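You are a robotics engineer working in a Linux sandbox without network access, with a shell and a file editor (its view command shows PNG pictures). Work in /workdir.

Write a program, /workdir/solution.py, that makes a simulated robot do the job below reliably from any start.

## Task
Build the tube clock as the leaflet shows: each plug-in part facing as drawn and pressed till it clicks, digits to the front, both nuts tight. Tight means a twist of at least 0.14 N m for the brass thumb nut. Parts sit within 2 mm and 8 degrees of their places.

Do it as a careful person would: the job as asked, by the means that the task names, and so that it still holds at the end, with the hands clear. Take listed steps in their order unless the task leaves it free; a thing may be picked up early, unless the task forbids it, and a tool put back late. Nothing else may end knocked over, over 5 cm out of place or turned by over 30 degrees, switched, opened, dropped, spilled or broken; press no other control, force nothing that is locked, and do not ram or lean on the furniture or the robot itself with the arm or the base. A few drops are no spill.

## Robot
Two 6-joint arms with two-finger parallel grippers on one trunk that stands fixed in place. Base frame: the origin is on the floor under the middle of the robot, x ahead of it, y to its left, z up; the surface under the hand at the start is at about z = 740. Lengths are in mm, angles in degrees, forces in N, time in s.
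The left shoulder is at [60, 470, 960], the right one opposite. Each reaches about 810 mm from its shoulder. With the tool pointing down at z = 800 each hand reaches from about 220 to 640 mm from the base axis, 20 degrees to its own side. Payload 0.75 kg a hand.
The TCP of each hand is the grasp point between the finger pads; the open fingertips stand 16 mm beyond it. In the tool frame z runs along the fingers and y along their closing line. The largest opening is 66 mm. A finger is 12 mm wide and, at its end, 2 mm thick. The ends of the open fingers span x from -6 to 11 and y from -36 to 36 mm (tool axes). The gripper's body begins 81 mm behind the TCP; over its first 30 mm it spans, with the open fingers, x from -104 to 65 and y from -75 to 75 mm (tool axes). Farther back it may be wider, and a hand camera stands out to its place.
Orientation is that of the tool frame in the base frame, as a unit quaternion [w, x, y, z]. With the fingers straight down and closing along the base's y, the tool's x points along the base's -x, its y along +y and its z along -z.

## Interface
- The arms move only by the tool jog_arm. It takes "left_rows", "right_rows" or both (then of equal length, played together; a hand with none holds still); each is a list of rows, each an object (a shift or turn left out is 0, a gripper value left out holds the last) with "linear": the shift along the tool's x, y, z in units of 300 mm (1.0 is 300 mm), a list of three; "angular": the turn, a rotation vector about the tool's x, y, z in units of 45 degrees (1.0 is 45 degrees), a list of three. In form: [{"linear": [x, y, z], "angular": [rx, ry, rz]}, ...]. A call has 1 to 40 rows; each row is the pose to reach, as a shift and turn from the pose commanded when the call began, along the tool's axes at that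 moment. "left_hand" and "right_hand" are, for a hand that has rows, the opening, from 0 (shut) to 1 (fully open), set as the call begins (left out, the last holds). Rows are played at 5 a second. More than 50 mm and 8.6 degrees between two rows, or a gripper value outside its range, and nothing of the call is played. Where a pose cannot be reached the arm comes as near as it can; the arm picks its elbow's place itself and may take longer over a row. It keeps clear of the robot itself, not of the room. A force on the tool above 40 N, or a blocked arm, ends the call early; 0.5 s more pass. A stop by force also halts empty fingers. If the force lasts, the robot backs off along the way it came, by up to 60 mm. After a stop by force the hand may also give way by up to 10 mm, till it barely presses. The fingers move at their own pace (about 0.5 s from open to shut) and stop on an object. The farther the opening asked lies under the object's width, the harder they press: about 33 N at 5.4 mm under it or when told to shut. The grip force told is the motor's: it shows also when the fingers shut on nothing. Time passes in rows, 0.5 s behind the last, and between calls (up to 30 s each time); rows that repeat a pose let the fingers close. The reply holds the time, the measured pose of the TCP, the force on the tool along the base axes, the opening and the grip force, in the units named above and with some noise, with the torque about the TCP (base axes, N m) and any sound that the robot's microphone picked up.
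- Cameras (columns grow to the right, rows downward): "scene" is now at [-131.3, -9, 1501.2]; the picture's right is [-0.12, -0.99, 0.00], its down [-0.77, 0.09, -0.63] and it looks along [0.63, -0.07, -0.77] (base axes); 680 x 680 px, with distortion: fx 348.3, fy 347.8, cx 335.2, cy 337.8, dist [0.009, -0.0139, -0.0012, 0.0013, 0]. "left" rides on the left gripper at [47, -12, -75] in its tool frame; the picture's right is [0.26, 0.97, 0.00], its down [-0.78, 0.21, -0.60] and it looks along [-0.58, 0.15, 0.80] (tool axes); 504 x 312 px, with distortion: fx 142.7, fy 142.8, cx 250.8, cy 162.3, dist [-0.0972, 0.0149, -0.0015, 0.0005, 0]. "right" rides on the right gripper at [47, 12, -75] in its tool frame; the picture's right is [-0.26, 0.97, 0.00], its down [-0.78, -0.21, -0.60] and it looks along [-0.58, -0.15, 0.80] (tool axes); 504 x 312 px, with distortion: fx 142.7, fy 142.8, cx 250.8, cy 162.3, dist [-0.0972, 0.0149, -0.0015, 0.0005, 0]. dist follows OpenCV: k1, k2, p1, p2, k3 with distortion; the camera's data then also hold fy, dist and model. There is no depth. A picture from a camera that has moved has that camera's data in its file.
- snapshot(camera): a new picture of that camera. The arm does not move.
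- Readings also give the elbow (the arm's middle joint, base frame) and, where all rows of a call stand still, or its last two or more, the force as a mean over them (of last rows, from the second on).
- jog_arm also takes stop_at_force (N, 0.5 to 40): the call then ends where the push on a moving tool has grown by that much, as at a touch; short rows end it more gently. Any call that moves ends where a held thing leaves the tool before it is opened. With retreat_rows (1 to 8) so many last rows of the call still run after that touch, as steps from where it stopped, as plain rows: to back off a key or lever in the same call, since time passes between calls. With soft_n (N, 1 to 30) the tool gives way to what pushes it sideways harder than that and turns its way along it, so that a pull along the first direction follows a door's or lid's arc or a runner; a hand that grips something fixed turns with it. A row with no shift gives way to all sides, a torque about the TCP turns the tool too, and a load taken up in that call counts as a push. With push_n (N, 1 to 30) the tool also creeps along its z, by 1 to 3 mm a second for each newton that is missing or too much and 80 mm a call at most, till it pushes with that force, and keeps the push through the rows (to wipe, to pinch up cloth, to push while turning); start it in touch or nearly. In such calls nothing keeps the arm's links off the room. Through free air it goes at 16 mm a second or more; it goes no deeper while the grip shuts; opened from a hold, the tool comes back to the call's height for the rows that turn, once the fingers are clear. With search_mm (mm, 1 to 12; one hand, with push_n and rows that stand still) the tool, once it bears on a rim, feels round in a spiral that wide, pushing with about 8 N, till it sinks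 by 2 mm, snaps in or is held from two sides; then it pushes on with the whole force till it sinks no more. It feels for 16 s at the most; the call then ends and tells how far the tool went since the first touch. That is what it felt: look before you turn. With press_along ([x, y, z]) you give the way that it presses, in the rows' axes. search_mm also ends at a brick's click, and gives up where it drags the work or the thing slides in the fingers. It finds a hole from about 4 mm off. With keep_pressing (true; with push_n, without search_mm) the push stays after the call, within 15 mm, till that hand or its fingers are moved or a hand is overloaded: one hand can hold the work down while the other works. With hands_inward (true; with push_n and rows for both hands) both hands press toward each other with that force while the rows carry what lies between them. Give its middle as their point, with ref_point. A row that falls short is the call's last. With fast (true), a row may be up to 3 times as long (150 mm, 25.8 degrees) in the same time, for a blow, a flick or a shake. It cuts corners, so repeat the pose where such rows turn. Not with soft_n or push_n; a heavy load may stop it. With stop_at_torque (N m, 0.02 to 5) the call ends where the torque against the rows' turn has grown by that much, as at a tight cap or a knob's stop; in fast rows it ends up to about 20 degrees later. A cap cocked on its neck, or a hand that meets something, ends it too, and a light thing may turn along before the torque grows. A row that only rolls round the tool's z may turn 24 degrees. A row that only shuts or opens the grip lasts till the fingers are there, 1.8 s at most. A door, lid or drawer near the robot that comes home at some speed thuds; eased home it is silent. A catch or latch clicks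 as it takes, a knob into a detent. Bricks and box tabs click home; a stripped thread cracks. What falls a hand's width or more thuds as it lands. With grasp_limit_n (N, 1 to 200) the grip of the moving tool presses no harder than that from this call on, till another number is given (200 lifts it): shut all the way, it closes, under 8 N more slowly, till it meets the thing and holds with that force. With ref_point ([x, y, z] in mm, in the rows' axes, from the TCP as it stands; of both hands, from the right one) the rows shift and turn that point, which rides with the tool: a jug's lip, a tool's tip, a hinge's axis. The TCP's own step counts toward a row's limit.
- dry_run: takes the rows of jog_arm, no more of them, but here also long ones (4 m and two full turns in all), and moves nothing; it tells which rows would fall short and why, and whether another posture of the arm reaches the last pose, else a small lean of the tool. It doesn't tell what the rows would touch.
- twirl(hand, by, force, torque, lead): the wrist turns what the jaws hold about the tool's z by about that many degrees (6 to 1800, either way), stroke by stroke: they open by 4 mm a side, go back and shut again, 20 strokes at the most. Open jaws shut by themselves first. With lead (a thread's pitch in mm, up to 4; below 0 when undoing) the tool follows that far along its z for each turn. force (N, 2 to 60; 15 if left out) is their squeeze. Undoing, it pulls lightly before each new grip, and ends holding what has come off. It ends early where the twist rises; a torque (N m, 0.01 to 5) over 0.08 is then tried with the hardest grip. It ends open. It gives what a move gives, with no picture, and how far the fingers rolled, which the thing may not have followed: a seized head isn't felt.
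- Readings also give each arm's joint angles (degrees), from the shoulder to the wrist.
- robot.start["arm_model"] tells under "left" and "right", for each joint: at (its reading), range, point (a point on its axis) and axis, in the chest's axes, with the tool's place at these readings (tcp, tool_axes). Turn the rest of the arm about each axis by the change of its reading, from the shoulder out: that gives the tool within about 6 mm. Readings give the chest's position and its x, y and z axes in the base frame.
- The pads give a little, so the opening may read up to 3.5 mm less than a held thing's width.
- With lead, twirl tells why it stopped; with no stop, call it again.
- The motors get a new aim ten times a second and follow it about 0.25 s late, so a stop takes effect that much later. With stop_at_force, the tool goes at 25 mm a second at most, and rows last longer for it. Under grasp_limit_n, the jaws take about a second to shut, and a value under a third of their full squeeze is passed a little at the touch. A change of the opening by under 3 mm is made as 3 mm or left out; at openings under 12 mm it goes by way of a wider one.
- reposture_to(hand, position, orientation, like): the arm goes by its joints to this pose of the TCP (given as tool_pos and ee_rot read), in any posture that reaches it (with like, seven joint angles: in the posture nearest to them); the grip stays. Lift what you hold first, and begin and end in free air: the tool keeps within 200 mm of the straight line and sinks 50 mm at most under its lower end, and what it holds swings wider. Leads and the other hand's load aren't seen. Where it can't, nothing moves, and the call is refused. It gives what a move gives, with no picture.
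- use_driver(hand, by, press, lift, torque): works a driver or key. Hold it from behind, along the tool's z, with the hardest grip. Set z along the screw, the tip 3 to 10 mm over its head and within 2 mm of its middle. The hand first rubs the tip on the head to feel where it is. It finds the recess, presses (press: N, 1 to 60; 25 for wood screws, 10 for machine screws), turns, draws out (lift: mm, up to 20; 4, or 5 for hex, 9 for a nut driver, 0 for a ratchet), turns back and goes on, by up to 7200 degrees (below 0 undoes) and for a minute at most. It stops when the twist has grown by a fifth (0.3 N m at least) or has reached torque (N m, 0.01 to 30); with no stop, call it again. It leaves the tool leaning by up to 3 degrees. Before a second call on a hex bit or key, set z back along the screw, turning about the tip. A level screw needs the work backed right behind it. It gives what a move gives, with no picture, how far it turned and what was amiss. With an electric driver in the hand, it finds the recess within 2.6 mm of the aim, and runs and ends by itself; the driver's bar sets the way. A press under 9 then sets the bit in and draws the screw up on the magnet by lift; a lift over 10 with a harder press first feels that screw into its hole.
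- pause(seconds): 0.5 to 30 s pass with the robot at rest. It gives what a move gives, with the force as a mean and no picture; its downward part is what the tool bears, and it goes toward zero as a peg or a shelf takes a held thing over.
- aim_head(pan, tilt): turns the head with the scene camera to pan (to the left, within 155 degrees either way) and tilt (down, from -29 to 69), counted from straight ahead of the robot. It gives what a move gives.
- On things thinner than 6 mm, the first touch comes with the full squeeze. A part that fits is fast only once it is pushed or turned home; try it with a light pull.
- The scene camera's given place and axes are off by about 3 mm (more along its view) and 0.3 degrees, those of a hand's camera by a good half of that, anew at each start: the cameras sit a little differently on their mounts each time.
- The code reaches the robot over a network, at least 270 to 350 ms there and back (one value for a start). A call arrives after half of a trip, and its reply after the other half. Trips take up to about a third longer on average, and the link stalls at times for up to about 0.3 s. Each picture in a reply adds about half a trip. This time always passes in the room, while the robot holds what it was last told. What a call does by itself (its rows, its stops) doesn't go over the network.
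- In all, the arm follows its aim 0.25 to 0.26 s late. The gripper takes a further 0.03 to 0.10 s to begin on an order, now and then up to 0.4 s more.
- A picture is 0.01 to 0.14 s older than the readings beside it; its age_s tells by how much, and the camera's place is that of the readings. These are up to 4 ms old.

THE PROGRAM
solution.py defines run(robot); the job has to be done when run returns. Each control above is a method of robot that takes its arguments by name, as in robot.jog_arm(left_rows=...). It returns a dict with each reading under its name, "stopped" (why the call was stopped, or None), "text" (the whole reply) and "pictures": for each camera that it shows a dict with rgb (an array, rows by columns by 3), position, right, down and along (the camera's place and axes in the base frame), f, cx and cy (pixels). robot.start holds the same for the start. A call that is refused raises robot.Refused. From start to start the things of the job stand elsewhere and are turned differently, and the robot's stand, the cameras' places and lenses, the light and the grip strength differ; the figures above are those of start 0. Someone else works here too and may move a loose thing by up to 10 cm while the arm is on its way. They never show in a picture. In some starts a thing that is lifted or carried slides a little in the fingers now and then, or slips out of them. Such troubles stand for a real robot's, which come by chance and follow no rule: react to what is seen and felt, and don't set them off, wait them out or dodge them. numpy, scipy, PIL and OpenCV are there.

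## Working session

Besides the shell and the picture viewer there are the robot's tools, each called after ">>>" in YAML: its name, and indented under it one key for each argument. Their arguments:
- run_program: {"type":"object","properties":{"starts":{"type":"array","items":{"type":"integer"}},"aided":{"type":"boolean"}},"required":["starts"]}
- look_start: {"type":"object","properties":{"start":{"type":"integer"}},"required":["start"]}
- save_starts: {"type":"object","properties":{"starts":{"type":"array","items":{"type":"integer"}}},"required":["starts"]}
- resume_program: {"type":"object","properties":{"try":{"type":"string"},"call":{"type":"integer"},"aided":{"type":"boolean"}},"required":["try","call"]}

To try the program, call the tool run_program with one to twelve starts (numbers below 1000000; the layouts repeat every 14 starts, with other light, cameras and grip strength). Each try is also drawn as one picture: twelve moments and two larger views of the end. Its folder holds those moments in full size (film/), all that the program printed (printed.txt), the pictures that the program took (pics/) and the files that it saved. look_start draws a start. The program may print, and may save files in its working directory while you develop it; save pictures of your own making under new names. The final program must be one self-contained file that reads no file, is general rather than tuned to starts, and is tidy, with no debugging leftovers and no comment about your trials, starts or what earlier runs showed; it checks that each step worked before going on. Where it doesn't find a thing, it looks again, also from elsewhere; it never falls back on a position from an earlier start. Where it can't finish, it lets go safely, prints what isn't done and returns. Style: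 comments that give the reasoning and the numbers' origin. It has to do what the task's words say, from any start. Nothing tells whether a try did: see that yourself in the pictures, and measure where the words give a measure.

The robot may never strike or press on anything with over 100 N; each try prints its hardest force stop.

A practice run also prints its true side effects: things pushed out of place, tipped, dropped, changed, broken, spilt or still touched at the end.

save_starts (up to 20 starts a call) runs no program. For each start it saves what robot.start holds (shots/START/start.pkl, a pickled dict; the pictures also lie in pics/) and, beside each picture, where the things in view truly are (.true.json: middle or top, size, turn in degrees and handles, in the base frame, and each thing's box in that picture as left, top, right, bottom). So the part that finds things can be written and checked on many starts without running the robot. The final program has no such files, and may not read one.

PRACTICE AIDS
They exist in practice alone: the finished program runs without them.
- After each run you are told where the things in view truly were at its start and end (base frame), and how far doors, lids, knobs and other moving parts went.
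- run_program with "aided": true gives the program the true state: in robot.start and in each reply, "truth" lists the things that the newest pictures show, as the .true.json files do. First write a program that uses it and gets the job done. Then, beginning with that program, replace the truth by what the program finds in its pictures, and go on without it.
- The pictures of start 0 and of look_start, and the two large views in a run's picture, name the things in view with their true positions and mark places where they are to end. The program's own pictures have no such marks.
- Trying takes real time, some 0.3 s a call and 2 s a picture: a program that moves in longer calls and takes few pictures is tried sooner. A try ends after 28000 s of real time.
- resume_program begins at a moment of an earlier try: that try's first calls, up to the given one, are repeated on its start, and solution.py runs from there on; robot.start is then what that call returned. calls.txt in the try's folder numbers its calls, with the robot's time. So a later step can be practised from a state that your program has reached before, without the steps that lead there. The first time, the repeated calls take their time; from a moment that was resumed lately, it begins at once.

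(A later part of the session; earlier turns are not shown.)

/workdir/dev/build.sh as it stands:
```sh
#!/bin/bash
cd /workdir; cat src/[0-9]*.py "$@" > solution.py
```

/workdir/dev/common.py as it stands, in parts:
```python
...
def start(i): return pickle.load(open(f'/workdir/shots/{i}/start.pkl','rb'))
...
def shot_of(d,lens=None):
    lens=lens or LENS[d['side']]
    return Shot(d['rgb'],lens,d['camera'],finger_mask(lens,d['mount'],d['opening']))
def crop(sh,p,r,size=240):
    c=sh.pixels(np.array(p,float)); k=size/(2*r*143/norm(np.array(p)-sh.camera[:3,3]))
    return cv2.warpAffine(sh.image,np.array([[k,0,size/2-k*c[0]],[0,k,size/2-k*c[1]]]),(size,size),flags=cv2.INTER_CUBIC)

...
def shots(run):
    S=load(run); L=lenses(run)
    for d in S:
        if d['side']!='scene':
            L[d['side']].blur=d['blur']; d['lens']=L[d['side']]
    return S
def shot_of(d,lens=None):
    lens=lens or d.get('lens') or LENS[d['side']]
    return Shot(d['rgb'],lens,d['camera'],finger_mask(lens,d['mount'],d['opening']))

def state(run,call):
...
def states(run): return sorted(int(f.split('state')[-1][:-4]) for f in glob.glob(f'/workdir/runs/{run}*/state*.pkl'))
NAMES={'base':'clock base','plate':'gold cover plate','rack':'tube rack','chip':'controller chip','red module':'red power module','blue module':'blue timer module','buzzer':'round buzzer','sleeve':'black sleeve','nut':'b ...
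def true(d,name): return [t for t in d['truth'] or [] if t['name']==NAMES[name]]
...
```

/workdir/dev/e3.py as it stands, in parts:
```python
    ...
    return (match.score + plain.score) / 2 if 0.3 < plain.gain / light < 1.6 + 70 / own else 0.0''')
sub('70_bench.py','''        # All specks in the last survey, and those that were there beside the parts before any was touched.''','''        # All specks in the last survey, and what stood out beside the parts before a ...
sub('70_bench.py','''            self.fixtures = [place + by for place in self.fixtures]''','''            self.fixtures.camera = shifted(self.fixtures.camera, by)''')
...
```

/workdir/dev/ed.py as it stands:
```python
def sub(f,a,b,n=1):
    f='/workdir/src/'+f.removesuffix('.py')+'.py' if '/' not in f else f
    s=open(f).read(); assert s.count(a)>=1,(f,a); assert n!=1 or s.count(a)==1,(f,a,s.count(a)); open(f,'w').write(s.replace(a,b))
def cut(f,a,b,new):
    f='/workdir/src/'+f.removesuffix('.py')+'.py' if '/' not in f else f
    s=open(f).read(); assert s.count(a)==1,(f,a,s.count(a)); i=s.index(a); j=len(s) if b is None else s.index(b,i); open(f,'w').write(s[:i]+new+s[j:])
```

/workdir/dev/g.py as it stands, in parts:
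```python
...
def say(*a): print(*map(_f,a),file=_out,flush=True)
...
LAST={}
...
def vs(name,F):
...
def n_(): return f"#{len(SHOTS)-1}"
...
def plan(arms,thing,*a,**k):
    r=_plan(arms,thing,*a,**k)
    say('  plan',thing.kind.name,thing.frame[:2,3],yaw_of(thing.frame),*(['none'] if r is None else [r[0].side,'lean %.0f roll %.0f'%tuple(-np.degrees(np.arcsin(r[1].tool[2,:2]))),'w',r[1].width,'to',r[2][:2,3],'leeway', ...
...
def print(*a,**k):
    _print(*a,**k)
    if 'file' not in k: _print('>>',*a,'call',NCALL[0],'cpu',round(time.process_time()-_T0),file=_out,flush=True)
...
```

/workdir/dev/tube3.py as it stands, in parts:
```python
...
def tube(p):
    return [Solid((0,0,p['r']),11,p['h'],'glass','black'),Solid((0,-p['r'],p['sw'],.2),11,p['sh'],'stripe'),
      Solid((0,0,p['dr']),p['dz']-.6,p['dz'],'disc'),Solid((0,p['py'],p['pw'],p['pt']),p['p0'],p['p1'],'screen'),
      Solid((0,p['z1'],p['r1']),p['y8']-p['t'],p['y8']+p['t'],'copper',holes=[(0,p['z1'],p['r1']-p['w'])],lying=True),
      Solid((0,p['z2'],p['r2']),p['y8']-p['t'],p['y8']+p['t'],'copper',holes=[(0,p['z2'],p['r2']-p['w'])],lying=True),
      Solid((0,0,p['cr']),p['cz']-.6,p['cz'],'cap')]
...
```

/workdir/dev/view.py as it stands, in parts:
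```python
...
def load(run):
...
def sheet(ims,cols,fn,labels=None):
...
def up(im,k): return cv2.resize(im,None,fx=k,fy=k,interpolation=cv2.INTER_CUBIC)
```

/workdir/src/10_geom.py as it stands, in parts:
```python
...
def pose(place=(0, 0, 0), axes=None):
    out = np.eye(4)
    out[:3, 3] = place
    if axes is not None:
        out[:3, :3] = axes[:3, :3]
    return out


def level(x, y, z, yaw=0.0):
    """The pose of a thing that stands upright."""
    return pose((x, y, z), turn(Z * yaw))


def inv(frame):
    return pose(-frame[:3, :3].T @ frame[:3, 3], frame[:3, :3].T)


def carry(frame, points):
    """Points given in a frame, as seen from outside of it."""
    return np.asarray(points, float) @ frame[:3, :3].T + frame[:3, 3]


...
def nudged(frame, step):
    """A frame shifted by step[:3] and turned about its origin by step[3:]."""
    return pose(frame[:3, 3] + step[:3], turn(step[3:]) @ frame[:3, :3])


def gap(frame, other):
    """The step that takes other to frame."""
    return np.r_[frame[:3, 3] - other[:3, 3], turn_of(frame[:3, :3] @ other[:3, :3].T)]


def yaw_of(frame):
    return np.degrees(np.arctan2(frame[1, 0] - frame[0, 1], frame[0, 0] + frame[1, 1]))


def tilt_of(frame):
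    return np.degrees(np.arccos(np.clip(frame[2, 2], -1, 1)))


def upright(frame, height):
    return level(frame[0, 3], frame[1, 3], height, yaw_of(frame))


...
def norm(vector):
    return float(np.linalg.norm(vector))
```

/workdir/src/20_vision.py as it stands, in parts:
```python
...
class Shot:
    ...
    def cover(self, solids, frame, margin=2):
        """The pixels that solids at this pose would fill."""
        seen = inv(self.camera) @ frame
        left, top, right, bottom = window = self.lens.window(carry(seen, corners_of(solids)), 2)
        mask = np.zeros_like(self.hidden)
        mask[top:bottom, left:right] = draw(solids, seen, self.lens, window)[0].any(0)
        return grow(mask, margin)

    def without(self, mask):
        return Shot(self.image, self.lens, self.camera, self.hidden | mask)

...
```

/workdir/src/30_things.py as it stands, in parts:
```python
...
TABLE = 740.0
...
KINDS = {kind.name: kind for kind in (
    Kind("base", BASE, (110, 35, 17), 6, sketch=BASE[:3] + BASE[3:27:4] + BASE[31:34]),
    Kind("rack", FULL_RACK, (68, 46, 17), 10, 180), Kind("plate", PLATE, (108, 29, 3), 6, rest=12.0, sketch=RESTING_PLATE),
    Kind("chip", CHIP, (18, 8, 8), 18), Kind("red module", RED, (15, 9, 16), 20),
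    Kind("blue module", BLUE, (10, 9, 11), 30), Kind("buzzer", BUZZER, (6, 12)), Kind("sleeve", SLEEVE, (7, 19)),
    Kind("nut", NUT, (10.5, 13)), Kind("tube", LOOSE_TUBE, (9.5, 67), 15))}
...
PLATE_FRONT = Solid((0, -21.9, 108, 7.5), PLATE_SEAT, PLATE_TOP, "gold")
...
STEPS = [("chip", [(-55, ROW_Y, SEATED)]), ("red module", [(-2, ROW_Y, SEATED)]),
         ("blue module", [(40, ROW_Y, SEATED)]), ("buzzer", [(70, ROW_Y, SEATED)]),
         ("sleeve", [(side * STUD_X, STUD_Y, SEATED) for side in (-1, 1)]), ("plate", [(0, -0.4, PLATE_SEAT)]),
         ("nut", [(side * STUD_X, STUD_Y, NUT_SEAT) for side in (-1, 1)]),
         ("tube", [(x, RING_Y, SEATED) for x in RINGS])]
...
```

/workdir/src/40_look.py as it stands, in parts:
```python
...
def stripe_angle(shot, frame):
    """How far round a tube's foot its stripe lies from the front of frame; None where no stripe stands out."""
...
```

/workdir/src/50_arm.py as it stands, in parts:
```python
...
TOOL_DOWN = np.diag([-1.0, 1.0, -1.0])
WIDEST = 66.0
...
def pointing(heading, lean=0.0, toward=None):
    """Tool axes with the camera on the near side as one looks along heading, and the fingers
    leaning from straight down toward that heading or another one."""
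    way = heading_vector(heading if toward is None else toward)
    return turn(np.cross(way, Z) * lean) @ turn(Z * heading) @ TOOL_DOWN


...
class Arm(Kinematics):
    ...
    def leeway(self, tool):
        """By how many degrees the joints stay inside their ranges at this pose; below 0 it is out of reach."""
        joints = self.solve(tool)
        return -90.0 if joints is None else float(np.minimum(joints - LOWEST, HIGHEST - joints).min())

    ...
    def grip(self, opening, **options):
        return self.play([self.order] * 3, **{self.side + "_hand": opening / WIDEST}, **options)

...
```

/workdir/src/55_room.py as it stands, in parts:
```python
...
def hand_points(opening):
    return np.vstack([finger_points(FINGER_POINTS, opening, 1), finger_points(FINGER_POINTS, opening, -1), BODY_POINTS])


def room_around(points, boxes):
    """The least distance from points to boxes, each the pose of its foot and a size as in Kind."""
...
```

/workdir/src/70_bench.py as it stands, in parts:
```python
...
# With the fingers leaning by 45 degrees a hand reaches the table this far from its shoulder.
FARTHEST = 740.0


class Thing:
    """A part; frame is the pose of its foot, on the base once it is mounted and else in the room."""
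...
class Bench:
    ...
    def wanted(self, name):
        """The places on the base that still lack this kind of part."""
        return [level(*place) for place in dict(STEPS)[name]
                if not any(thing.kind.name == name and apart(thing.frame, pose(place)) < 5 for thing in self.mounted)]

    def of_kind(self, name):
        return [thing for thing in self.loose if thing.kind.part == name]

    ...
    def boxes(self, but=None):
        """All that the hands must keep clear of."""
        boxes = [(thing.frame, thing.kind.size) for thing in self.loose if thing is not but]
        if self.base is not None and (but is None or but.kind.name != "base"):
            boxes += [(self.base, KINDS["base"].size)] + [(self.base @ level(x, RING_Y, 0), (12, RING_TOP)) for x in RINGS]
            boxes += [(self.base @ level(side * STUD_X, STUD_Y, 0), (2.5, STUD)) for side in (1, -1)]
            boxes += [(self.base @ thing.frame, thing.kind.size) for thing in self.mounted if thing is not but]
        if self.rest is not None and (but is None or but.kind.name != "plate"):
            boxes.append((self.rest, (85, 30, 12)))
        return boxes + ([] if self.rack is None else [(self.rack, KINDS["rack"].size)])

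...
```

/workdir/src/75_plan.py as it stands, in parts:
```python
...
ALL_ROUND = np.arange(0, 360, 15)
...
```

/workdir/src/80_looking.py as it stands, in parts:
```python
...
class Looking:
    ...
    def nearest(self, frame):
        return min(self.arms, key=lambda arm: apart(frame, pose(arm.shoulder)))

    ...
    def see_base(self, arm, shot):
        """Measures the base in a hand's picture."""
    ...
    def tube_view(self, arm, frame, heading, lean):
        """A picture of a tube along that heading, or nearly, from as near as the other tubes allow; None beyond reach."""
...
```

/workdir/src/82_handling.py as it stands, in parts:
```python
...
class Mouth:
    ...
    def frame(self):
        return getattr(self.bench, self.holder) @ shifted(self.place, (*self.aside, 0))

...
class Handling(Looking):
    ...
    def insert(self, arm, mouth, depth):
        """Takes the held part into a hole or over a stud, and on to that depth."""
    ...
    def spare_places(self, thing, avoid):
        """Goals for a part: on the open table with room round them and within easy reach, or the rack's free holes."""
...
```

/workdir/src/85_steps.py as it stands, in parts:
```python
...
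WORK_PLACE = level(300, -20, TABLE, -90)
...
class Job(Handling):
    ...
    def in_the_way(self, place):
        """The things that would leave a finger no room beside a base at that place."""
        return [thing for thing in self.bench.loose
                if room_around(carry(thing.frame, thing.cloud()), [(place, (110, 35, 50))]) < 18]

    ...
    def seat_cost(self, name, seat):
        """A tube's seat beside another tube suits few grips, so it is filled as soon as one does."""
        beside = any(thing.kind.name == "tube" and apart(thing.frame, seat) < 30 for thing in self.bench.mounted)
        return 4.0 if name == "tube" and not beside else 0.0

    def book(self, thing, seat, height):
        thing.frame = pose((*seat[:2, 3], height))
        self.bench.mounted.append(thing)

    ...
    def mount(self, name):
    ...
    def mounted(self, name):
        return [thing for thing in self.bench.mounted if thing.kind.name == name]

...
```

```bash
cd /workdir/dev; export OMP_NUM_THREADS=1; cat > d3.py <<'EOF'
from common import *
DECK=[(level(-126,0,740),(300,620,98))]
run='051_start19'; job=state(run,1046); b=job.bench; arm=job.arms[0]
for bx in (290,305,320,335,350):
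    b.base=level(bx,-20,740,-90); tube=[t for t in b.mounted if t.kind.name=='tube'][0]; F=b.base@tube.frame; row=[]
    for sx in (-0.3,-0.15,0.0):
      row=[]
      for lean in (60,55,50,45,40,35,30):
        axes=pointing(0,lean)
        for distance in range(100,220,4):
            sight=np.array([sx,-np.sign(arm.mount[1,3])*0.08,np.sqrt(1-sx*sx)])*distance
            tool=pose(carry(F,10*Z)-axes@(sight+arm.mount[:3,3]),axes); P=carry(tool,hand_points(66))
            if arm.leeway(tool)>2 and room_around(P,b.boxes())>8 and room_around(P,DECK)>10:
                c=(tool@arm.mount)[:3,3]; s=carry(F,(0,-9,8)); el=np.degrees(np.arctan2(c[2]-s[2],s[0]-c[0])); edge=np.degrees(np.arctan2(838-s[2],s[0]-174))
                row.append(f'{lean}: d{distance} el{el:.0f}'+('' if c[0]>174 or el>edge+1 else 'X')); break
      print(bx,sx,' | '.join(row))
EOF
python d3.py
```

```text
290 -0.3 35: d168 el40 | 30: d148 el46
290 -0.15 50: d196 el33X | 45: d172 el39 | 40: d152 el44 | 35: d156 el49 | 30: d156 el54
290 0.0 60: d208 el32X | 55: d180 el37X | 50: d160 el43 | 45: d148 el48 | 40: d148 el53 | 35: d148 el58 | 30: d148 el63
305 -0.3 40: d188 el35X | 35: d168 el40 | 30: d148 el46
305 -0.15 50: d196 el33X | 45: d172 el39 | 40: d152 el44 | 35: d156 el49 | 30: d156 el54
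305 0.0 60: d208 el32X | 55: d180 el37 | 50: d160 el43 | 45: d148 el48 | 40: d148 el53 | 35: d148 el58 | 30: d148 el63
320 -0.3 40: d188 el35 | 35: d168 el40 | 30: d144 el46
320 -0.15 50: d196 el33 | 45: d172 el39 | 40: d152 el44 | 35: d156 el49 | 30: d156 el54
320 0.0 60: d208 el32 | 55: d180 el37 | 50: d156 el43 | 45: d148 el48 | 40: d148 el53 | 35: d148 el58 | 30: d148 el63
335 -0.3 40: d188 el35 | 35: d152 el40 | 30: d144 el46
335 -0.15 50: d196 el33 | 45: d164 el39 | 40: d152 el44 | 35: d156 el49 | 30: d156 el54
335 0.0 60: d208 el32 | 55: d180 el37 | 50: d144 el43 | 45: d148 el48 | 40: d148 el53 | 35: d148 el58 | 30: d148 el63
350 -0.3 40: d136 el35 | 35: d140 el41 | 30: d144 el46
350 -0.15 50: d140 el34 | 45: d148 el39 | 40: d152 el44 | 35: d156 el49 | 30: d156 el54
350 0.0 60: d208 el32 | 55: d140 el38 | 50: d144 el43 | 45: d148 el48 | 40: d148 el53 | 35: d148 el58 | 30: d148 el63
```

```bash
cd /workdir/dev; export OMP_NUM_THREADS=1; cat > d4.py <<'EOF'
from common import *
S=shots('051_start17'); ims=[]
job=state('051_start17',states('051_start17')[-2]); b=job.bench
for i in (161,162,166,170):
    d=S[i]; sh=shot_of(d); ims.append(up(d['rgb'][10:160,130:380],3))
sheet(ims,2,'/workdir/v/a.png')
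EOF
python d4.py
```

```text
(no output)
```

View /workdir/v/a.png

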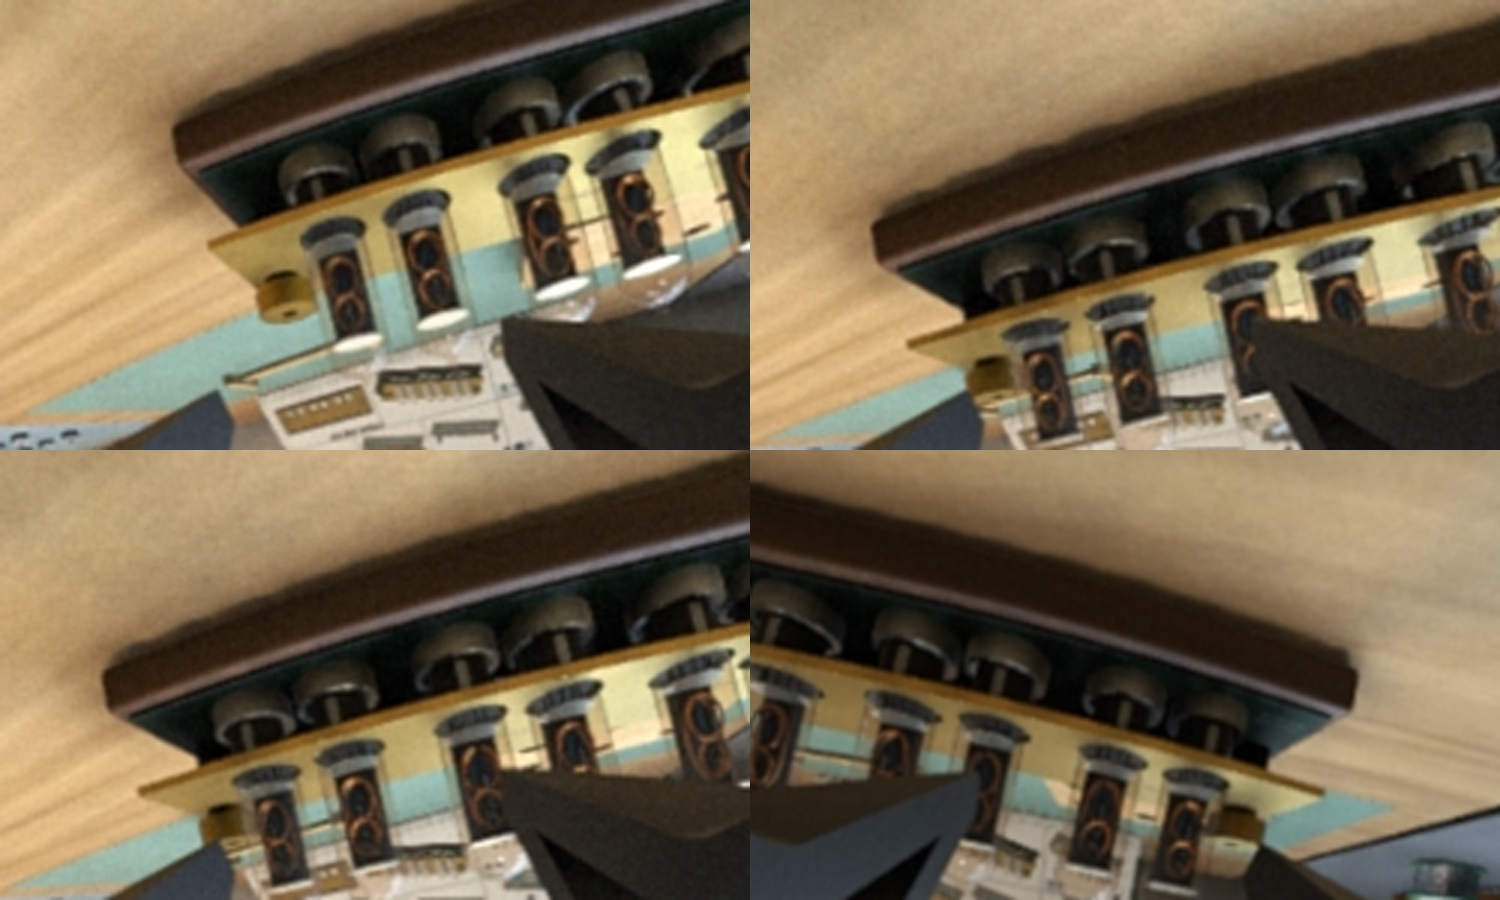

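```bash
cd /workdir/dev; export OMP_NUM_THREADS=1; cat > /tmp/e2.py <<'EOF'
import sys; sys.path.insert(0,'/workdir/dev')
from ed import *
sub('70_bench','''FARTHEST = 740.0
''','''FARTHEST = 740.0
# The deck that the arms stand on, as a box: the cameras show its front edge at x = 174, 98 mm above the table.
DECK = level(-126, 0, TABLE), (300, 620, 98)
''')
sub('70_bench','''        boxes = [(thing.frame, thing.kind.size) for thing in self.loose if thing is not but]''','''        boxes = [DECK] + [(thing.frame, thing.kind.size) for thing in self.loose if thing is not but]''')
EOF
python /tmp/e2.py; ls ../shots/0 ../shots/0/pics; python - <<'EOF'
import json
d=json.load(open('/workdir/shots/0/pics/000_scene.true.json')); d=d['things'] if isinstance(d,dict) else d
print([(t['name'],t['centre'],t['yaw']) for t in d][:30])
EOF
```

```text
../shots/0:
pics
start.pkl

../shots/0/pics:
000_left.json
000_left.png
000_left.true.json
000_right.json
000_right.png
000_right.true.json
000_scene.json
000_scene.png
000_scene.true.json
[('clock base', [434.0, -39.0, 764.0], -152.0), ('gold cover plate', [605.0, -13.0, 753.0], -89.0), ('black sleeve', [588.0, -219.0, 749.0], 28.0), ('black sleeve', [484.0, -231.0, 749.0], 68.0), ('controller chip', [504.0, -191.0, 744.0], 167.0), ('red power module', [443.0, -223.0, 748.0], -167.0), ('blue timer module', [395.0, -189.0, 746.0], -110.0), ('round buzzer', [355.0, -350.0, 746.0], 79.0), ('brass thumb nut', [548.0, -293.0, 746.0], -114.0), ('brass thumb nut', [641.0, -191.0, 746.0], -85.0), ('digit tube', [571.0, 261.0, 778.0], -89.0), ('digit tube', [565.0, 216.0, 778.0], -111.0), ('digit tube', [559.0, 170.0, 778.0], -72.0), ('digit tube', [622.0, 255.0, 778.0], -102.0), ('digit tube', [616.0, 209.0, 778.0], -85.0), ('digit tube', [610.0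, 163.0, 778.0], -125.0)]
```

```bash
cd /workdir/dev; export OMP_NUM_THREADS=1; cat > p9.py <<'EOF'
from common import *
import types,time
class R:
    def __init__(s,i): s.start=start(i)
def sim(i,WP):
    global WORK_PLACE
    job=Job(R(i)); b=job.bench
    for a in job.arms: a.views=[0]*4
    d=json.load(open(f'/workdir/shots/{i}/pics/000_scene.true.json')); d=d['things'] if isinstance(d,dict) else d
    N={v:k for k,v in NAMES.items()}
    tubes=[t for t in d if t['name']=='digit tube']; c=np.mean([t['centre'] for t in tubes],0)
    P=np.array([t['centre'][:2] for t in tubes])-c[:2]; ax=np.linalg.svd(P)[2][0]; b.rack=level(c[0],c[1],740,np.degrees(np.arctan2(ax[1],ax[0])))
    for t in d:
        n=N.get(t['name'])
        if n in (None,'rack'): continue
        F=level(*t['centre'][:2],740+{'plate':12,'tube':5}.get(n,0),t['yaw'])
        if n=='base': b.base=F
        else: b.loose.append(Thing(KINDS[n],F,n=='tube'))
        if n=='plate': b.rest=upright(F,740)
    out=[]
    off=gap(b.base,WP)
    if norm(off[:2])>90 or off[0]+WP[0,3]>390 or abs(off[5])>12 or job.in_the_way(b.base):
        hem=job.in_the_way(b.base)
        def cost(place):
            off=gap(place,WP); return 0.2*abs(off[0])+0.15*abs(off[1])+0.2*abs(off[5])+sum(100 if t in hem or t.racked or t.kind.large else 12 for t in job.in_the_way(place))
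        place=min((nudged(WP,(x,y,0,0,0,yaw)) for x in range(0,61,15) for y in range(-40,61,20) for yaw in (0,-10,10)),key=cost)
        for t in job.in_the_way(place):
            if t not in hem:
                out.append('clear '+t.kind.name[:4]); t.frame=job.spare_places(t,place)[0][1]
        if plan(job.arms,Thing(KINDS['base'],b.base),[(0,place)],b.boxes(Thing(KINDS['base'],b.base)),False,0) is None: out.append('NOBASE')
        b.base=place
    out.insert(0,f'{b.base[0,3]:.0f},{b.base[1,3]:.0f},{yaw_of(b.base):.0f}'); leans=[]
    for name,seats in STEPS:
        for _ in seats:
            if not b.of_kind(name): continue
            t=min(b.of_kind(name),key=lambda t:t.frame[0,3])
            for k in range(3):
                r=plan(job.arms,t,[(job.seat_cost(name,s),b.base@s@level(0,0,0,y)) for s in b.wanted(name) for y in (ALL_ROUND if t.kind.round else [0])],b.boxes(t),False,0)
                if r: break
                out.append(name[:4]); r2=plan(job.arms,t,job.spare_places(t,b.base),b.boxes(t),True,0)
                if r2 is None: out.append('STUCK'); break
                t.frame=r2[2]
            if r is None: out.append('FAIL'); b.loose.remove(t); continue
            if name=='plate': out.append('P%.0f/%.0f'%(room_around(carry(r[2]@r[1].tool,hand_points(10)),[DECK]),tilt_of(r[1].tool@pose(axes=TOOL_DOWN))))
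            b.loose.remove(t); job.book(t,inv(b.base)@r[2],(inv(b.base)@r[2])[2,3])
    return out
for x in map(int,sys.argv[1:]):
    for i in range(14):
        print(x,i,*sim(i,level(x,-20,740,-90)),flush=True)
EOF
(timeout 560 python p9.py 300 > /tmp/p300.txt 2>&1 &  timeout 560 python p9.py 325 > /tmp/p325.txt 2>&1; wait); paste /tmp/p300.txt /tmp/p325.txt | column -t -s$'\t'
```

```text
bash: column: command not found
```

```bash
cat /tmp/p300.txt /tmp/p325.txt
```

```text
300 0 300,-20,-90 P12/23
300 1 300,-20,-90 red  blue P12/23
300 2 345,-20,-80 P25/36
300 3 342,34,-97 P68/8
300 4 300,-20,-90 P12/20
300 5 300,-20,-90 P30/14 tube
300 6 300,-20,-90 clear chip P12/21
300 7 300,-20,-90 slee plat P49/0
300 8 300,-20,-90 red  blue slee P12/23
300 9 300,-20,-90 P12/21 nut
300 10 300,-20,-90 P12/20
300 11 300,0,-90 P12/21 nut
300 12 300,-20,-90 clear chip clear blue slee P12/20
300 13 300,-20,-90 clear slee chip red  P20/19 tube
325 0 325,-20,-90 P26/31
325 1 325,-20,-90 red  blue P21/34
325 2 355,-20,-90 P45/36
325 3 342,34,-97 P68/8
325 4 325,-20,-90 P32/25
325 5 325,-20,-90 P54/14 tube
325 6 325,-20,-90 clear chip P21/34
325 7 325,-20,-90 slee P20/34
325 8 325,-20,-90 red  blue slee P28/30
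325 9 325,-20,-90 P21/34 nut
325 10 325,-20,-90 P28/30
325 11 325,-20,-100 P25/31 nut
325 12 385,40,-80 clear buzz slee slee slee FAIL P83/25 nut nut nut FAIL
325 13 370,-20,-90 chip red  P76/26 tube
```

```bash
cd /workdir; awk '/== plate/{f=1} /== nut/{f=0} f' runs/051_start19/out.txt | cut -c1-220 | head -60; echo; awk '/== sleeve/{f=1} /== plate/{f=0} f' runs/051_start17/out.txt | cut -c1-200 | head -90
```

```text
== plate call 375
  plan plate [594.7 -54.9] -124.78 right lean -8 roll 12 w 14 to [298.3 -21.5] leeway 0.35 26.4
   loose #63 plate 0.86 0.86 moved [-0.8 -1.3 -0.1] err [3.9 -0.1 1.3] 0.2
   loose #64 plate 0.84 0.84 moved [-0.2 -0.1 -0.1] err [3.7 -0.2 0.9] 0.1
   gripped #65 0.84 moved [-0.3 0.2 -0.1 -0.9] tip -3.19 err [2.9 -0.2 1.2] 0.0
  took plate open 12.7 grip 33.4 call 389
   held #66 0.75 moved [-0.1 -0.1 -0.1 0.3 0.1 -0.3] err [3.4 0.8 -0.4] -0.8 tilt 1
>> Trouble: the base is not where it was. call 391 cpu 65
== recover call 391 last shot #66 last scores 0.84 0.84 0.75 0.87
 line 2343, in slip_on  line 2085, in insert  line 2038, in hover  line 1903, in see_both  line 1736, in see_base
survey #68 base err [3.8 0.3 0.0] 0.1 nut [5.8 -0.3 0.0]|nut [3.1 1.3 0.0]|plat [4.0 -1.5 0.9] -0.8 rack 
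== plate call 406
  plan plate [595.0 -55.5] -124.85 right lean 15 roll -12 w 14 to [297.4 -20.7] leeway 1.91 23.83
   loose #69 plate 0.90 0.90 moved [0.5 1.3 0.4] err [4.6 -0.3 2.4] -0.4
   loose #70 plate 0.91 0.91 moved [-0.5 -0.1 0.0] err [4.0 -0.4 1.0] -0.4
   gripped #71 0.9 moved [0.8 0.7 -0.2 -2.2] tip -3.89 err [4.1 -0.3 0.9] -0.1
  took plate open 12.7 grip 33.0 call 421
   held #72 0.83 moved [0.3 0.1 -0.5 -0.3 -0.3 -0.2] err [3.4 0.3 -0.3] 0.1 tilt 1
   held #73 0.87 moved [0.0 0.0 0.0 -0.0 0.1 -0.0] err [3.1 -0.4 -1.0] 0.0
  land [0.0 0.0] 8 calls depth 4.44 at [0.5 -0.4 0.5 -0.2]
  lower 6.5 depth 7.72 F [0.3 0.7 -1.5]
   held #74 0.88 moved [0.0 0.1 -0.1 -0.2 -0.0 -0.0] err [3.2 0.3 -0.3] -0.1
  lower 12.5 depth 12.93 F [0.8 2.8 -1.3]
  mounted #75 plate 0.9 [-0.1 0.1 -0.1 0.0 -0.0 0.1] true err [3.3 0.8 -0.9] 0.1
>> plate: in place call 442 cpu 72

== sleeve call 231
  plan sleeve [402.7 -104.7] 0.0 right lean -0 roll -0 w 14 to [337.5 -64.4] leeway 23.09 26.65
   loose #41 sleeve 0.98 moved [1.7 -0.3 -0.0] err [2.4 2.1 0.0]
   loose #42 sleeve 0.98 moved [-0.0 -0.1 -0.0] err [2.4 1.9 0.0]
   table right -0.33 err [2.5 2.0 -0.3]
   gripped #43 0.95 moved [-0.0 0.1 -0.0 0.0] tip 7.98 err [2.4 2.1 -0.3]
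  took sleeve open 12.8 grip 32.7 call 245
   held #44 1.0 err [2.2 2.0 -0.6]
   held #45 1.0 err [2.8 1.8 -0.3]
  land [0.0 0.0] 2 calls depth 1.99 at [-0.1 0.2]
  lower 6.5 depth 7.89 F [0.8 1.4 -1.4]
   held #46 1.0 err [2.8 2.5 -0.1]
  lower 31.0 depth 30.17 F [0.9 0.6 0.3]
>> sleeve: in place call 261 cpu 52
== sleeve call 261
  plan sleeve [532.9 -322.7] 0.0 right lean 25 roll -0 w 14 to [359.4 130.4] leeway 13.86 4.24
   loose #47 sleeve 0.97 moved [-0.5 3.1 0.0] err [1.5 1.5 0.0]
   loose #48 sleeve 0.95 moved [-0.0 0.0 0.0] err [1.5 1.5 0.0]
   table right 0.59 err [0.9 1.6 0.6]
   gripped #49 0.91 moved [0.2 0.3 -0.0 -0.0] tip 8.64 err [1.8 1.5 0.6]
  took sleeve open 12.1 grip 33.2 call 276
   held #50 1.0 err [3.0 2.0 0.7] tilt 1
   held #51 1.0 err [3.2 1.8 0.9] tilt 1
  land [0.0 0.0] 2 calls depth -0.47 at [0.8 -0.8]
  land [0.0 0.0] 8 calls depth 0.42 at [-0.7 -0.1]
   held #52 1.0 err [2.5 2.1 0.8] tilt 1
  land [0.8 0.0] 5 calls depth -0.67 at [0.2 0.2]
  land [-0.8 0.0] 9 calls depth -0.63 at [1.6 0.8]
   held #53 1.0 err [2.0 2.2 1.4]
  land [0.0 0.8] 2 calls depth 0.06 at [-0.1 0.1]
  land [0.0 -0.8] 4 calls depth 0.49 at [-0.3 -0.6]
   held #54 1.0 err [3.1 1.7 1.0] tilt 1
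  land [0.0 0.0] 4 calls depth -0.42 at [1.4 -0.1]
  land [1.7 0.0] 4 calls depth 1.01 at [-0.3 0.1]
   held #55 1.0 err [2.6 1.4 0.8] tilt 1
  land [-1.7 0.0] 5 calls depth -0.13 at [0.7 -0.1]
  land [0.8 0.8] 4 calls depth 0.28 at [-0.3 0.1]
   held #56 1.0 err [3.0 1.5 1.0]
  land [-0.8 -0.8] 4 calls depth -0.43 at [1.0 -0.5]
  land [0.8 -0.8] 6 calls depth 0.96 at [0.2 -0.5]
   held #57 1.0 err [3.4 1.9 1.0] tilt 1
  land [-0.8 0.8] 3 calls depth -0.16 at [0.6 0.6]
  land [0.0 0.0] 5 calls depth -0.36 at [0.8 -0.3]
>> Trouble: the sleeve does not go into its place. call 364 cpu 60
== recover call 364 last shot #57 last scores 0.83 0.82 0.83 0.82
 line 2477, in build  line 2364, in mount  line 2343, in slip_on  line 2086, in insert  line 2054, in pecks
survey #58 base err [2.7 2.5 0.0] -0.0 nut [1.7 -0.1 0.0]|nut [5.1 -2.1 -0.0]|slee [1.0 1.5 0.0]|plat [4.3 0.3 0.0] -0.1 rack 
== sleeve call 376
  plan sleeve [518.0 -273.5] 0.41 right lean 25 roll -0 w 14 to [360.7 130.3] leeway 16.53 4.1
   loose #59 sleeve 0.97 moved [0.8 -0.2 0.0] err [1.8 1.3 0.0]
   loose #60 sleeve 0.95 moved [-0.0 -0.1 0.0] err [1.8 1.2 0.0]
   table right -0.44 err [2.1 1.4 -0.4]
   gripped #61 0.96 moved [0.0 0.1 -0.0 -0.0] tip 8.28 err [2.2 1.3 -0.4]
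  took sleeve open 12.1 grip 32.7 call 392
   held #62 1.0 err [2.1 2.3 0.2] tilt 1
   held #63 1.0 err [3.0 2.1 0.3] tilt 1
  land [0.0 0.0] 7 calls depth 2.87 at [-0.7 -0.9]
  lower 6.5 depth 2.88 F [-3.0 -5.7 -0.4]
   held #64 1.0 err [3.7 2.5 -0.0]
  land [0.0 0.0] 8 calls depth 4.48 at [-1.0 -0.8]
  lower 6.5 depth 7.27 F [-2.1 -5.5 -0.6]
   held #65 1.0 err [3.5 2.5 -0.1] tilt 1
  lower 31.0 depth 28.38 F [-2.3 -4.9 -0.6]
>> sleeve: in place call 424 cpu 68
```

```bash
cd /workdir; cat > dev/stat.sh <<'EOF'
#!/bin/bash
# landings for each part
for d in /workdir/runs/$1*; do echo -n "$(basename $d): "; awk '/^== (chip|red|blue|buzzer|sleeve|plate|nut|tube)/{if(n!="")printf "%s%d ",n,c; n=substr($2,1,2); c=0} /^  land/{c++} /^>> Trouble/{c+=100} /^== align/{exit} END{printf "%s%d\n",n,c}' $d/out.txt; done
EOF
chmod +x dev/stat.sh; dev/stat.sh 051; grep -h "facing\|down \|nuts " runs/051*/out.txt | cut -c1-150 | head -40
```

```text
051_start15: ch2 re2 bl2 bu4 sl1 sl1 pl1 nu1 nu1 tu1 tu1 tu1 tu1 tu1 tu1
051_start16: ch3 re2 bl2 bu2 sl2 sl2 pl1 nu1 nu1 tu1 tu1 tu1 tu1 tu1 tu1
051_start17: ch2 re2 bl2 bu2 sl1 sl114 sl2 pl1 nu1 nu1 tu1 tu1 tu1 tu1 tu1 tu1
051_start19: ch2 re2 bl2 bu2 sl2 sl6 pl100 pl1 nu2 nu1 tu1 tu1 tu1 tu1 tu1 tu3
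  down 85 calls [(779.0, 69.0), (740.0, 168.0)]
  down 86 calls [(779.0, 65.0), (779.0, -150.0)]
  nuts [(779.0, 48.0), (779.0, -150.0)]
  nuts [(779.0, 47.0), (779.0, -166.0)]
 line 2498, in finish  line 2481, in build  line 2452, in align_tube  line 1845, in see_facing  line 1736, in see_base
 line 2498, in finish  line 2481, in build  line 2452, in align_tube  line 1845, in see_facing  line 1736, in see_base
 line 2498, in finish  line 2481, in build  line 2452, in align_tube  line 1845, in see_facing  line 1736, in see_base
  facing #173 1 views 1.5 true err [-2.1 1.5 0.2] 0.3
  facing #174 1 views 1.5 true err [-2.4 1.5 -0.5] -0.5
  facing #175 1 views 0.0 true err [-1.9 0.9 -0.2] 0.3
  facing #179 4 views 3.0 true err [-1.4 0.8 -0.5] -0.3
 line 2498, in finish  line 2481, in build  line 2452, in align_tube  line 1845, in see_facing  line 1736, in see_base
 line 2498, in finish  line 2481, in build  line 2452, in align_tube  line 1845, in see_facing  line 1736, in see_base
 line 2498, in finish  line 2481, in build  line 2452, in align_tube  line 1845, in see_facing  line 1736, in see_base
 line 2498, in finish  line 2481, in build  line 2452, in align_tube  line 1845, in see_facing  line 1736, in see_base
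  down 77 calls [(779.0, 148.0), (740.0, -106.0)]
  down 81 calls [(779.0, 147.0), (780.0, -60.0)]
  nuts [(779.0, 121.0), (780.0, -60.0)]
  nuts [(779.0, 122.0), (779.0, -87.0)]
 line 2498, in finish  line 2481, in build  line 2452, in align_tube  line 1845, in see_facing  line 1736, in see_base
  facing #162 1 views 0.0 true err [3.1 1.6 0.1] -0.4
 line 2498, in finish  line 2481, in build  line 2452, in align_tube  line 1845, in see_facing  line 1736, in see_base
 line 2498, in finish  line 2481, in build  line 2452, in align_tube  line 1845, in see_facing  line 1736, in see_base
 line 2498, in finish  line 2481, in build  line 2452, in align_tube  line 1845, in see_facing  line 1736, in see_base
  facing #171 1 views 0.5 true err [3.0 1.4 -0.4] 0.4
  facing #172 1 views 1.0 true err [2.3 1.4 -0.4] -0.2
 line 2498, in finish  line 2481, in build  line 2452, in align_tube  line 1845, in see_facing  line 1736, in see_base
 line 2498, in finish  line 2481, in build  line 2452, in align_tube  line 1845, in see_facing  line 1736, in see_base
 line 2498, in finish  line 2481, in build  line 2452, in align_tube  line 1845, in see_facing  line 1736, in see_base
 line 2498, in finish  line 2481, in build  line 2452, in align_tube  line 1845, in see_facing  line 1736, in see_base
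 line 2498, in finish  line 2481, in build  line 2452, in align_tube  line 1845, in see_facing  line 1736, in see_base
 line 2498, in finish  line 2481, in build  line 2452, in align_tube  line 1845, in see_facing  line 1736, in see_base
 line 2498, in finish  line 2481, in build  line 2452, in align_tube  line 1845, in see_facing  line 1736, in see_base
  down 81 calls [(779.0, -63.0), (740.0, -100.0)]
  down 85 calls [(779.0, -63.0), (779.0, -42.0)]
  nuts [(779.0, -88.0), (779.0, -42.0)]
  nuts [(779.0, -88.0), (779.0, -59.0)]
  facing #161 1 views 0.5 true err [1.4 2.9 -0.9] -1.1
  facing #164 3 views -5.5 true err [0.3 1.7 -0.6] 1.8
  facing #166 1 views -1.0 true err [1.8 2.4 -1.0] -3.2
```

```bash
cd /workdir; cat > dev/x.py <<'EOF'
RESUME=('051_start19',1046)
def main(job):
    b=job.bench
    for tube in job.mounted('tube'):
        if tube.frame[0,3] in (-48,13): continue
        arm=job.nearest(b.base@tube.frame); arm.grip(WIDEST)
        for aside,lean in ((0,35),(12,35),(-12,35),(0,30),(40,25),(-40,25)):
            shot=job.tube_view(arm,b.base@tube.frame,yaw_of(b.base)+90+aside,lean)
            if shot is None: say('none',aside,lean); continue
            try: job.see_base(arm,shot)
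            except Trouble: say('lost')
            SHOTS[-1]['info']=(tube.frame[0,3],aside,lean,b.base)
            say(n_(),tube.frame[0,3],aside,lean,shot.camera[:3,3],LAST['m'].score,stripe_angle(shot.without(shot.cover([PLATE_FRONT],b.base,1)),b.base@tube.frame),vs('tube',b.base@tube.frame))
EOF
dev/build.sh dev/g.py dev/x.py; ls runs/051_start19 | head -30
```

```text
calls.txt
film
film.png
lenses.pkl
log.pkl
moves.pkl
out.txt
pics
printed.txt
solution.py
state1046.pkl
state1050.pkl
state1054.pkl
state1058.pkl
state1062.pkl
state1066.pkl
state1070.pkl
state1074.pkl
state1078.pkl
state1082.pkl
state1086.pkl
state1093.pkl
state1097.pkl
state1101.pkl
state1105.pkl
state1109.pkl
state1113.pkl
state1117.pkl
state1121.pkl
state1125.pkl
```

>>> resume_program:
  try: "051_start19"
  call: 1046
  aided: true

```text
start 19: the program ran to its end; ended at 2732 s after 116 calls; force stops 0; side effects: none; picture: runs/052_start19/film.png
truly, at the start (base frame, mm): clock base middle [381.0, -23.0, 764.0], turned -128.0 degrees; gold cover plate middle [590.0, -56.0, 753.0], turned -125.0 degrees; black sleeve middle [598.0, -293.0, 749.0], turned 41.0 degrees; black sleeve middle [364.0, -167.0, 749.0], turned 25.0 degrees; controller chip middle [604.0, -338.0, 744.0], turned -71.0 degrees; red power module middle [290.0, -180.0, 748.0], turned -41.0 degrees; blue timer module middle [423.0, -166.0, 746.0], turned 158.0 degrees; round buzzer middle [415.0, -336.0, 746.0], turned 66.0 degrees; brass thumb nut middle [512.0, -305.0, 746.0], turned -75.0 degrees; brass thumb nut middle [554.0, -211.0, 746.0], turned -55.0 degrees; digit tube middle [548.0, 200.0, 778.0], turned -71.0 degrees; digit tube middle [557.0, 155.0, 778.0], turned -93.0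 degrees; digit tube middle [566.0, 110.0, 778.0], turned -54.0 degrees; digit tube middle [600.0, 210.0, 778.0], turned -84.0 degrees; digit tube middle [608.0, 165.0, 778.0], turned -67.0 degrees; digit tube middle [617.0, 119.0, 778.0], turned -107.0 degrees
truly, at the end (base frame, mm): clock base middle [292.0, -14.0, 764.0], turned -97.0 degrees; gold cover plate middle [292.0, -14.0, 778.0], turned -97.0 degrees; black sleeve middle [284.0, -110.0, 767.0], turned 48.0 degrees; brass thumb nut middle [284.0, -110.0, 786.0], turned -57.0 degrees; brass thumb nut middle [308.0, 82.0, 786.0], turned -43.0 degrees; digit tube middle [280.0, 1.0, 791.0], turned -98.0 degrees; digit tube middle [276.0, -25.0, 791.0], turned -98.0 degrees; digit tube middle [272.0, -60.0, 791.0], turned -83.0 degrees; digit tube middle [269.0, -85.0, 791.0], turned -98.0 degrees; digit tube middle [284.0, 36.0, 791.0], turned -95.0 degrees; digit tube middle [287.0, 61.0, 791.0], turned -97.0 degrees; key switch middle [483.0, -451.0, 748.0], turned -81.0 degrees; key switch middle [483.0, -503.0, 748.0], turned -97.0 degrees; key switch middle [483.0, -555.0, 748.0], turned -86.0 degrees; tube rack middle [582.0, 160.0, 748.0], turned -79.0 degrees; key switch middle [545.0, -451.0, 748.0], turned -100.0 degrees
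```

```bash
cd /workdir/dev; export OMP_NUM_THREADS=1; cut -c1-150 ../runs/052_start19/out.txt; cat > d5.py <<'EOF'
from common import *
S=shots('052'); ims=[]
for i in (0,1,3,4,6,12,13,15,16,18,21,22):
    d=S[i]; sh=shot_of(d); x,aside,lean,B=d['info']; ims.append(crop(sh,carry(B,(x,-14,40)),50,330))
sheet(ims,4,'/workdir/v/a.png')
EOF
python d5.py
```

```text
#0 -13.0 0 35 [169.3 4.1 874.5] 0.86 None err [3.3 0.6 -0.4] 0.5
#1 -13.0 12 35 [163.0 -18.7 874.2] 0.86 None err [3.5 0.5 -0.5] 0.6
#2 -13.0 -12 35 [165.5 30.0 875.3] 0.86 None err [3.4 0.3 -0.7] 0.5
#3 -13.0 0 30 [168.8 3.0 885.4] 0.88 None err [3.5 0.5 -0.4] 0.6
#4 -13.0 40 25 [194.4 -71.5 908.3] 0.8 None err [3.8 0.7 -1.0] 0.6
#5 -13.0 -40 25 [200.0 74.4 898.9] 0.85 None err [4.4 0.3 -1.4] 0.5
#6 13.0 0 35 [172.0 1.4 868.8] 0.86 None err [4.4 1.0 -0.6] 0.6
#7 13.0 12 35 [158.8 -21.3 875.6] 0.85 None err [4.2 0.9 -0.9] 0.6
#8 13.0 -12 35 [169.7 27.6 874.2] 0.84 None err [4.3 1.0 -1.0] 0.4
#9 13.0 0 30 [169.9 3.2 886.9] 0.87 None err [4.4 1.3 -1.0] 0.4
#10 13.0 40 25 [177.5 -73.9 905.8] 0.84 None err [4.5 0.7 -1.2] 0.6
#11 13.0 -40 25 [212.8 69.7 907.1] 0.8 None err [4.5 1.0 -1.2] 0.4
#12 48.0 0 35 [161.7 -31.3 872.2] 0.86 None err [3.2 1.3 -0.8] -14.3
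#13 48.0 12 35 [151.2 -58.4 873.4] 0.83 None err [3.1 0.8 -1.0] -14.1
#14 48.0 -12 35 [164.0 -7.8 876.2] 0.87 None err [3.5 1.5 -0.8] -14.6
#15 48.0 0 30 [165.5 -32.1 886.9] 0.86 None err [3.6 1.5 -0.6] -14.5
#16 48.0 40 25 [176.1 -107.1 900.5] 0.84 None err [3.4 0.8 -0.7] -14.4
#17 48.0 -40 25 [208.3 34.8 906.7] 0.86 None err [3.6 1.2 -0.3] -14.7
#18 74.0 0 35 [159.2 -58.3 870.8] 0.84 None err [3.6 0.5 -0.5] 0.7
#19 74.0 12 35 [157.1 -82.8 872.4] 0.83 None err [3.3 -0.0 -0.5] 0.7
#20 74.0 -12 35 [160.6 -33.5 874.0] 0.86 None err [3.3 0.4 -0.6] 0.5
#21 74.0 0 30 [161.9 -59.8 884.9] 0.86 None err [3.4 0.3 -0.5] 0.7
#22 74.0 40 25 [193.2 -122.7 877.7] 0.73 None err [3.4 0.0 -1.0] 0.5
#23 74.0 -40 25 [205.8 8.9 905.7] 0.84 None err [3.3 0.4 -0.3] 0.4
#24 -48.0 0 35 [172.3 38.1 871.2] 0.85 None err [3.8 0.3 -0.7] -2.7
#25 -48.0 12 35 [167.5 15.3 874.4] 0.85 None err [4.1 0.2 -0.9] -2.5
#26 -48.0 -12 35 [169.7 67.4 875.9] 0.86 None err [4.2 0.0 -1.0] -2.5
#27 -48.0 0 30 [173.4 37.9 887.0] 0.85 None err [4.1 0.1 -0.8] -2.4
#28 -48.0 40 25 [199.7 -35.9 906.4] 0.89 None err [4.4 0.4 -0.5] -2.5
#29 -48.0 -40 25 [205.5 110.2 899.6] 0.85 None err [4.7 0.7 -0.8] -2.4
#30 -74.0 0 35 [177.2 66.9 871.5] 0.84 None err [4.9 0.3 -0.6] -0.4
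#31 -74.0 12 35 [171.7 39.1 873.7] 0.83 None err [5.0 0.7 -0.7] -0.4
#32 -74.0 -12 35 [179.4 89.6 871.8] 0.86 None err [4.4 0.4 -0.5] -0.4
#33 -74.0 0 30 [184.7 64.1 880.3] 0.85 None err [4.8 0.9 -0.7] -0.4
#34 -74.0 40 25 [203.7 -11.4 908.0] 0.89 None err [5.0 1.2 -0.5] -0.5
#35 -74.0 -40 25 [225.8 120.1 878.7] 0.82 None err [5.2 1.1 -0.9] -0.2Traceback (most recent call last):
  File "/workdir/dev/d5.py", line 2, in <module>
    S=shots('052'); ims=[]
  File "/workdir/dev/common.py", line 26, in shots
    S=load(run); L=lenses(run)
                   ~~~~~~^^^^^
  File "/workdir/dev/common.py", line 20, in lenses
    d=glob.glob(f'/workdir/runs/{run}*')[0]; L=pickle.load(open(d+'/lenses.pkl','rb')); out={}
                                                           ~~~~^^^^^^^^^^^^^^^^^^^^^^
FileNotFoundError: [Errno 2] No such file or directory: '/workdir/runs/052_start19/lenses.pkl'
```

View /workdir/v/a.png

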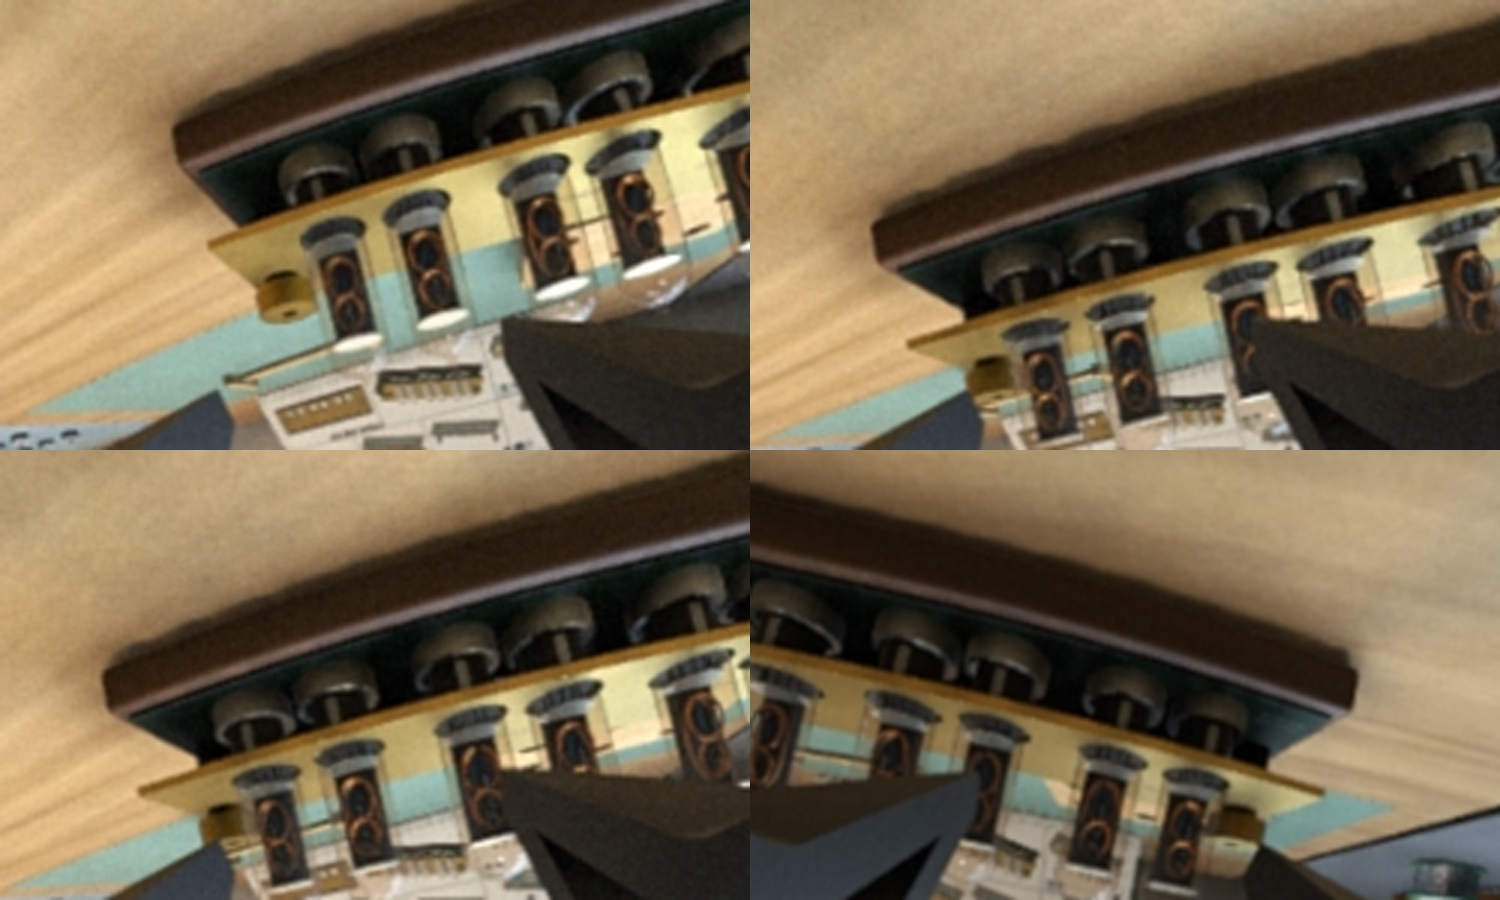

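```bash
cd /workdir/dev; export OMP_NUM_THREADS=1; cp ../runs/051_start19/lenses.pkl ../runs/052_start19/; python d5.py
```

```text
(no output)
```

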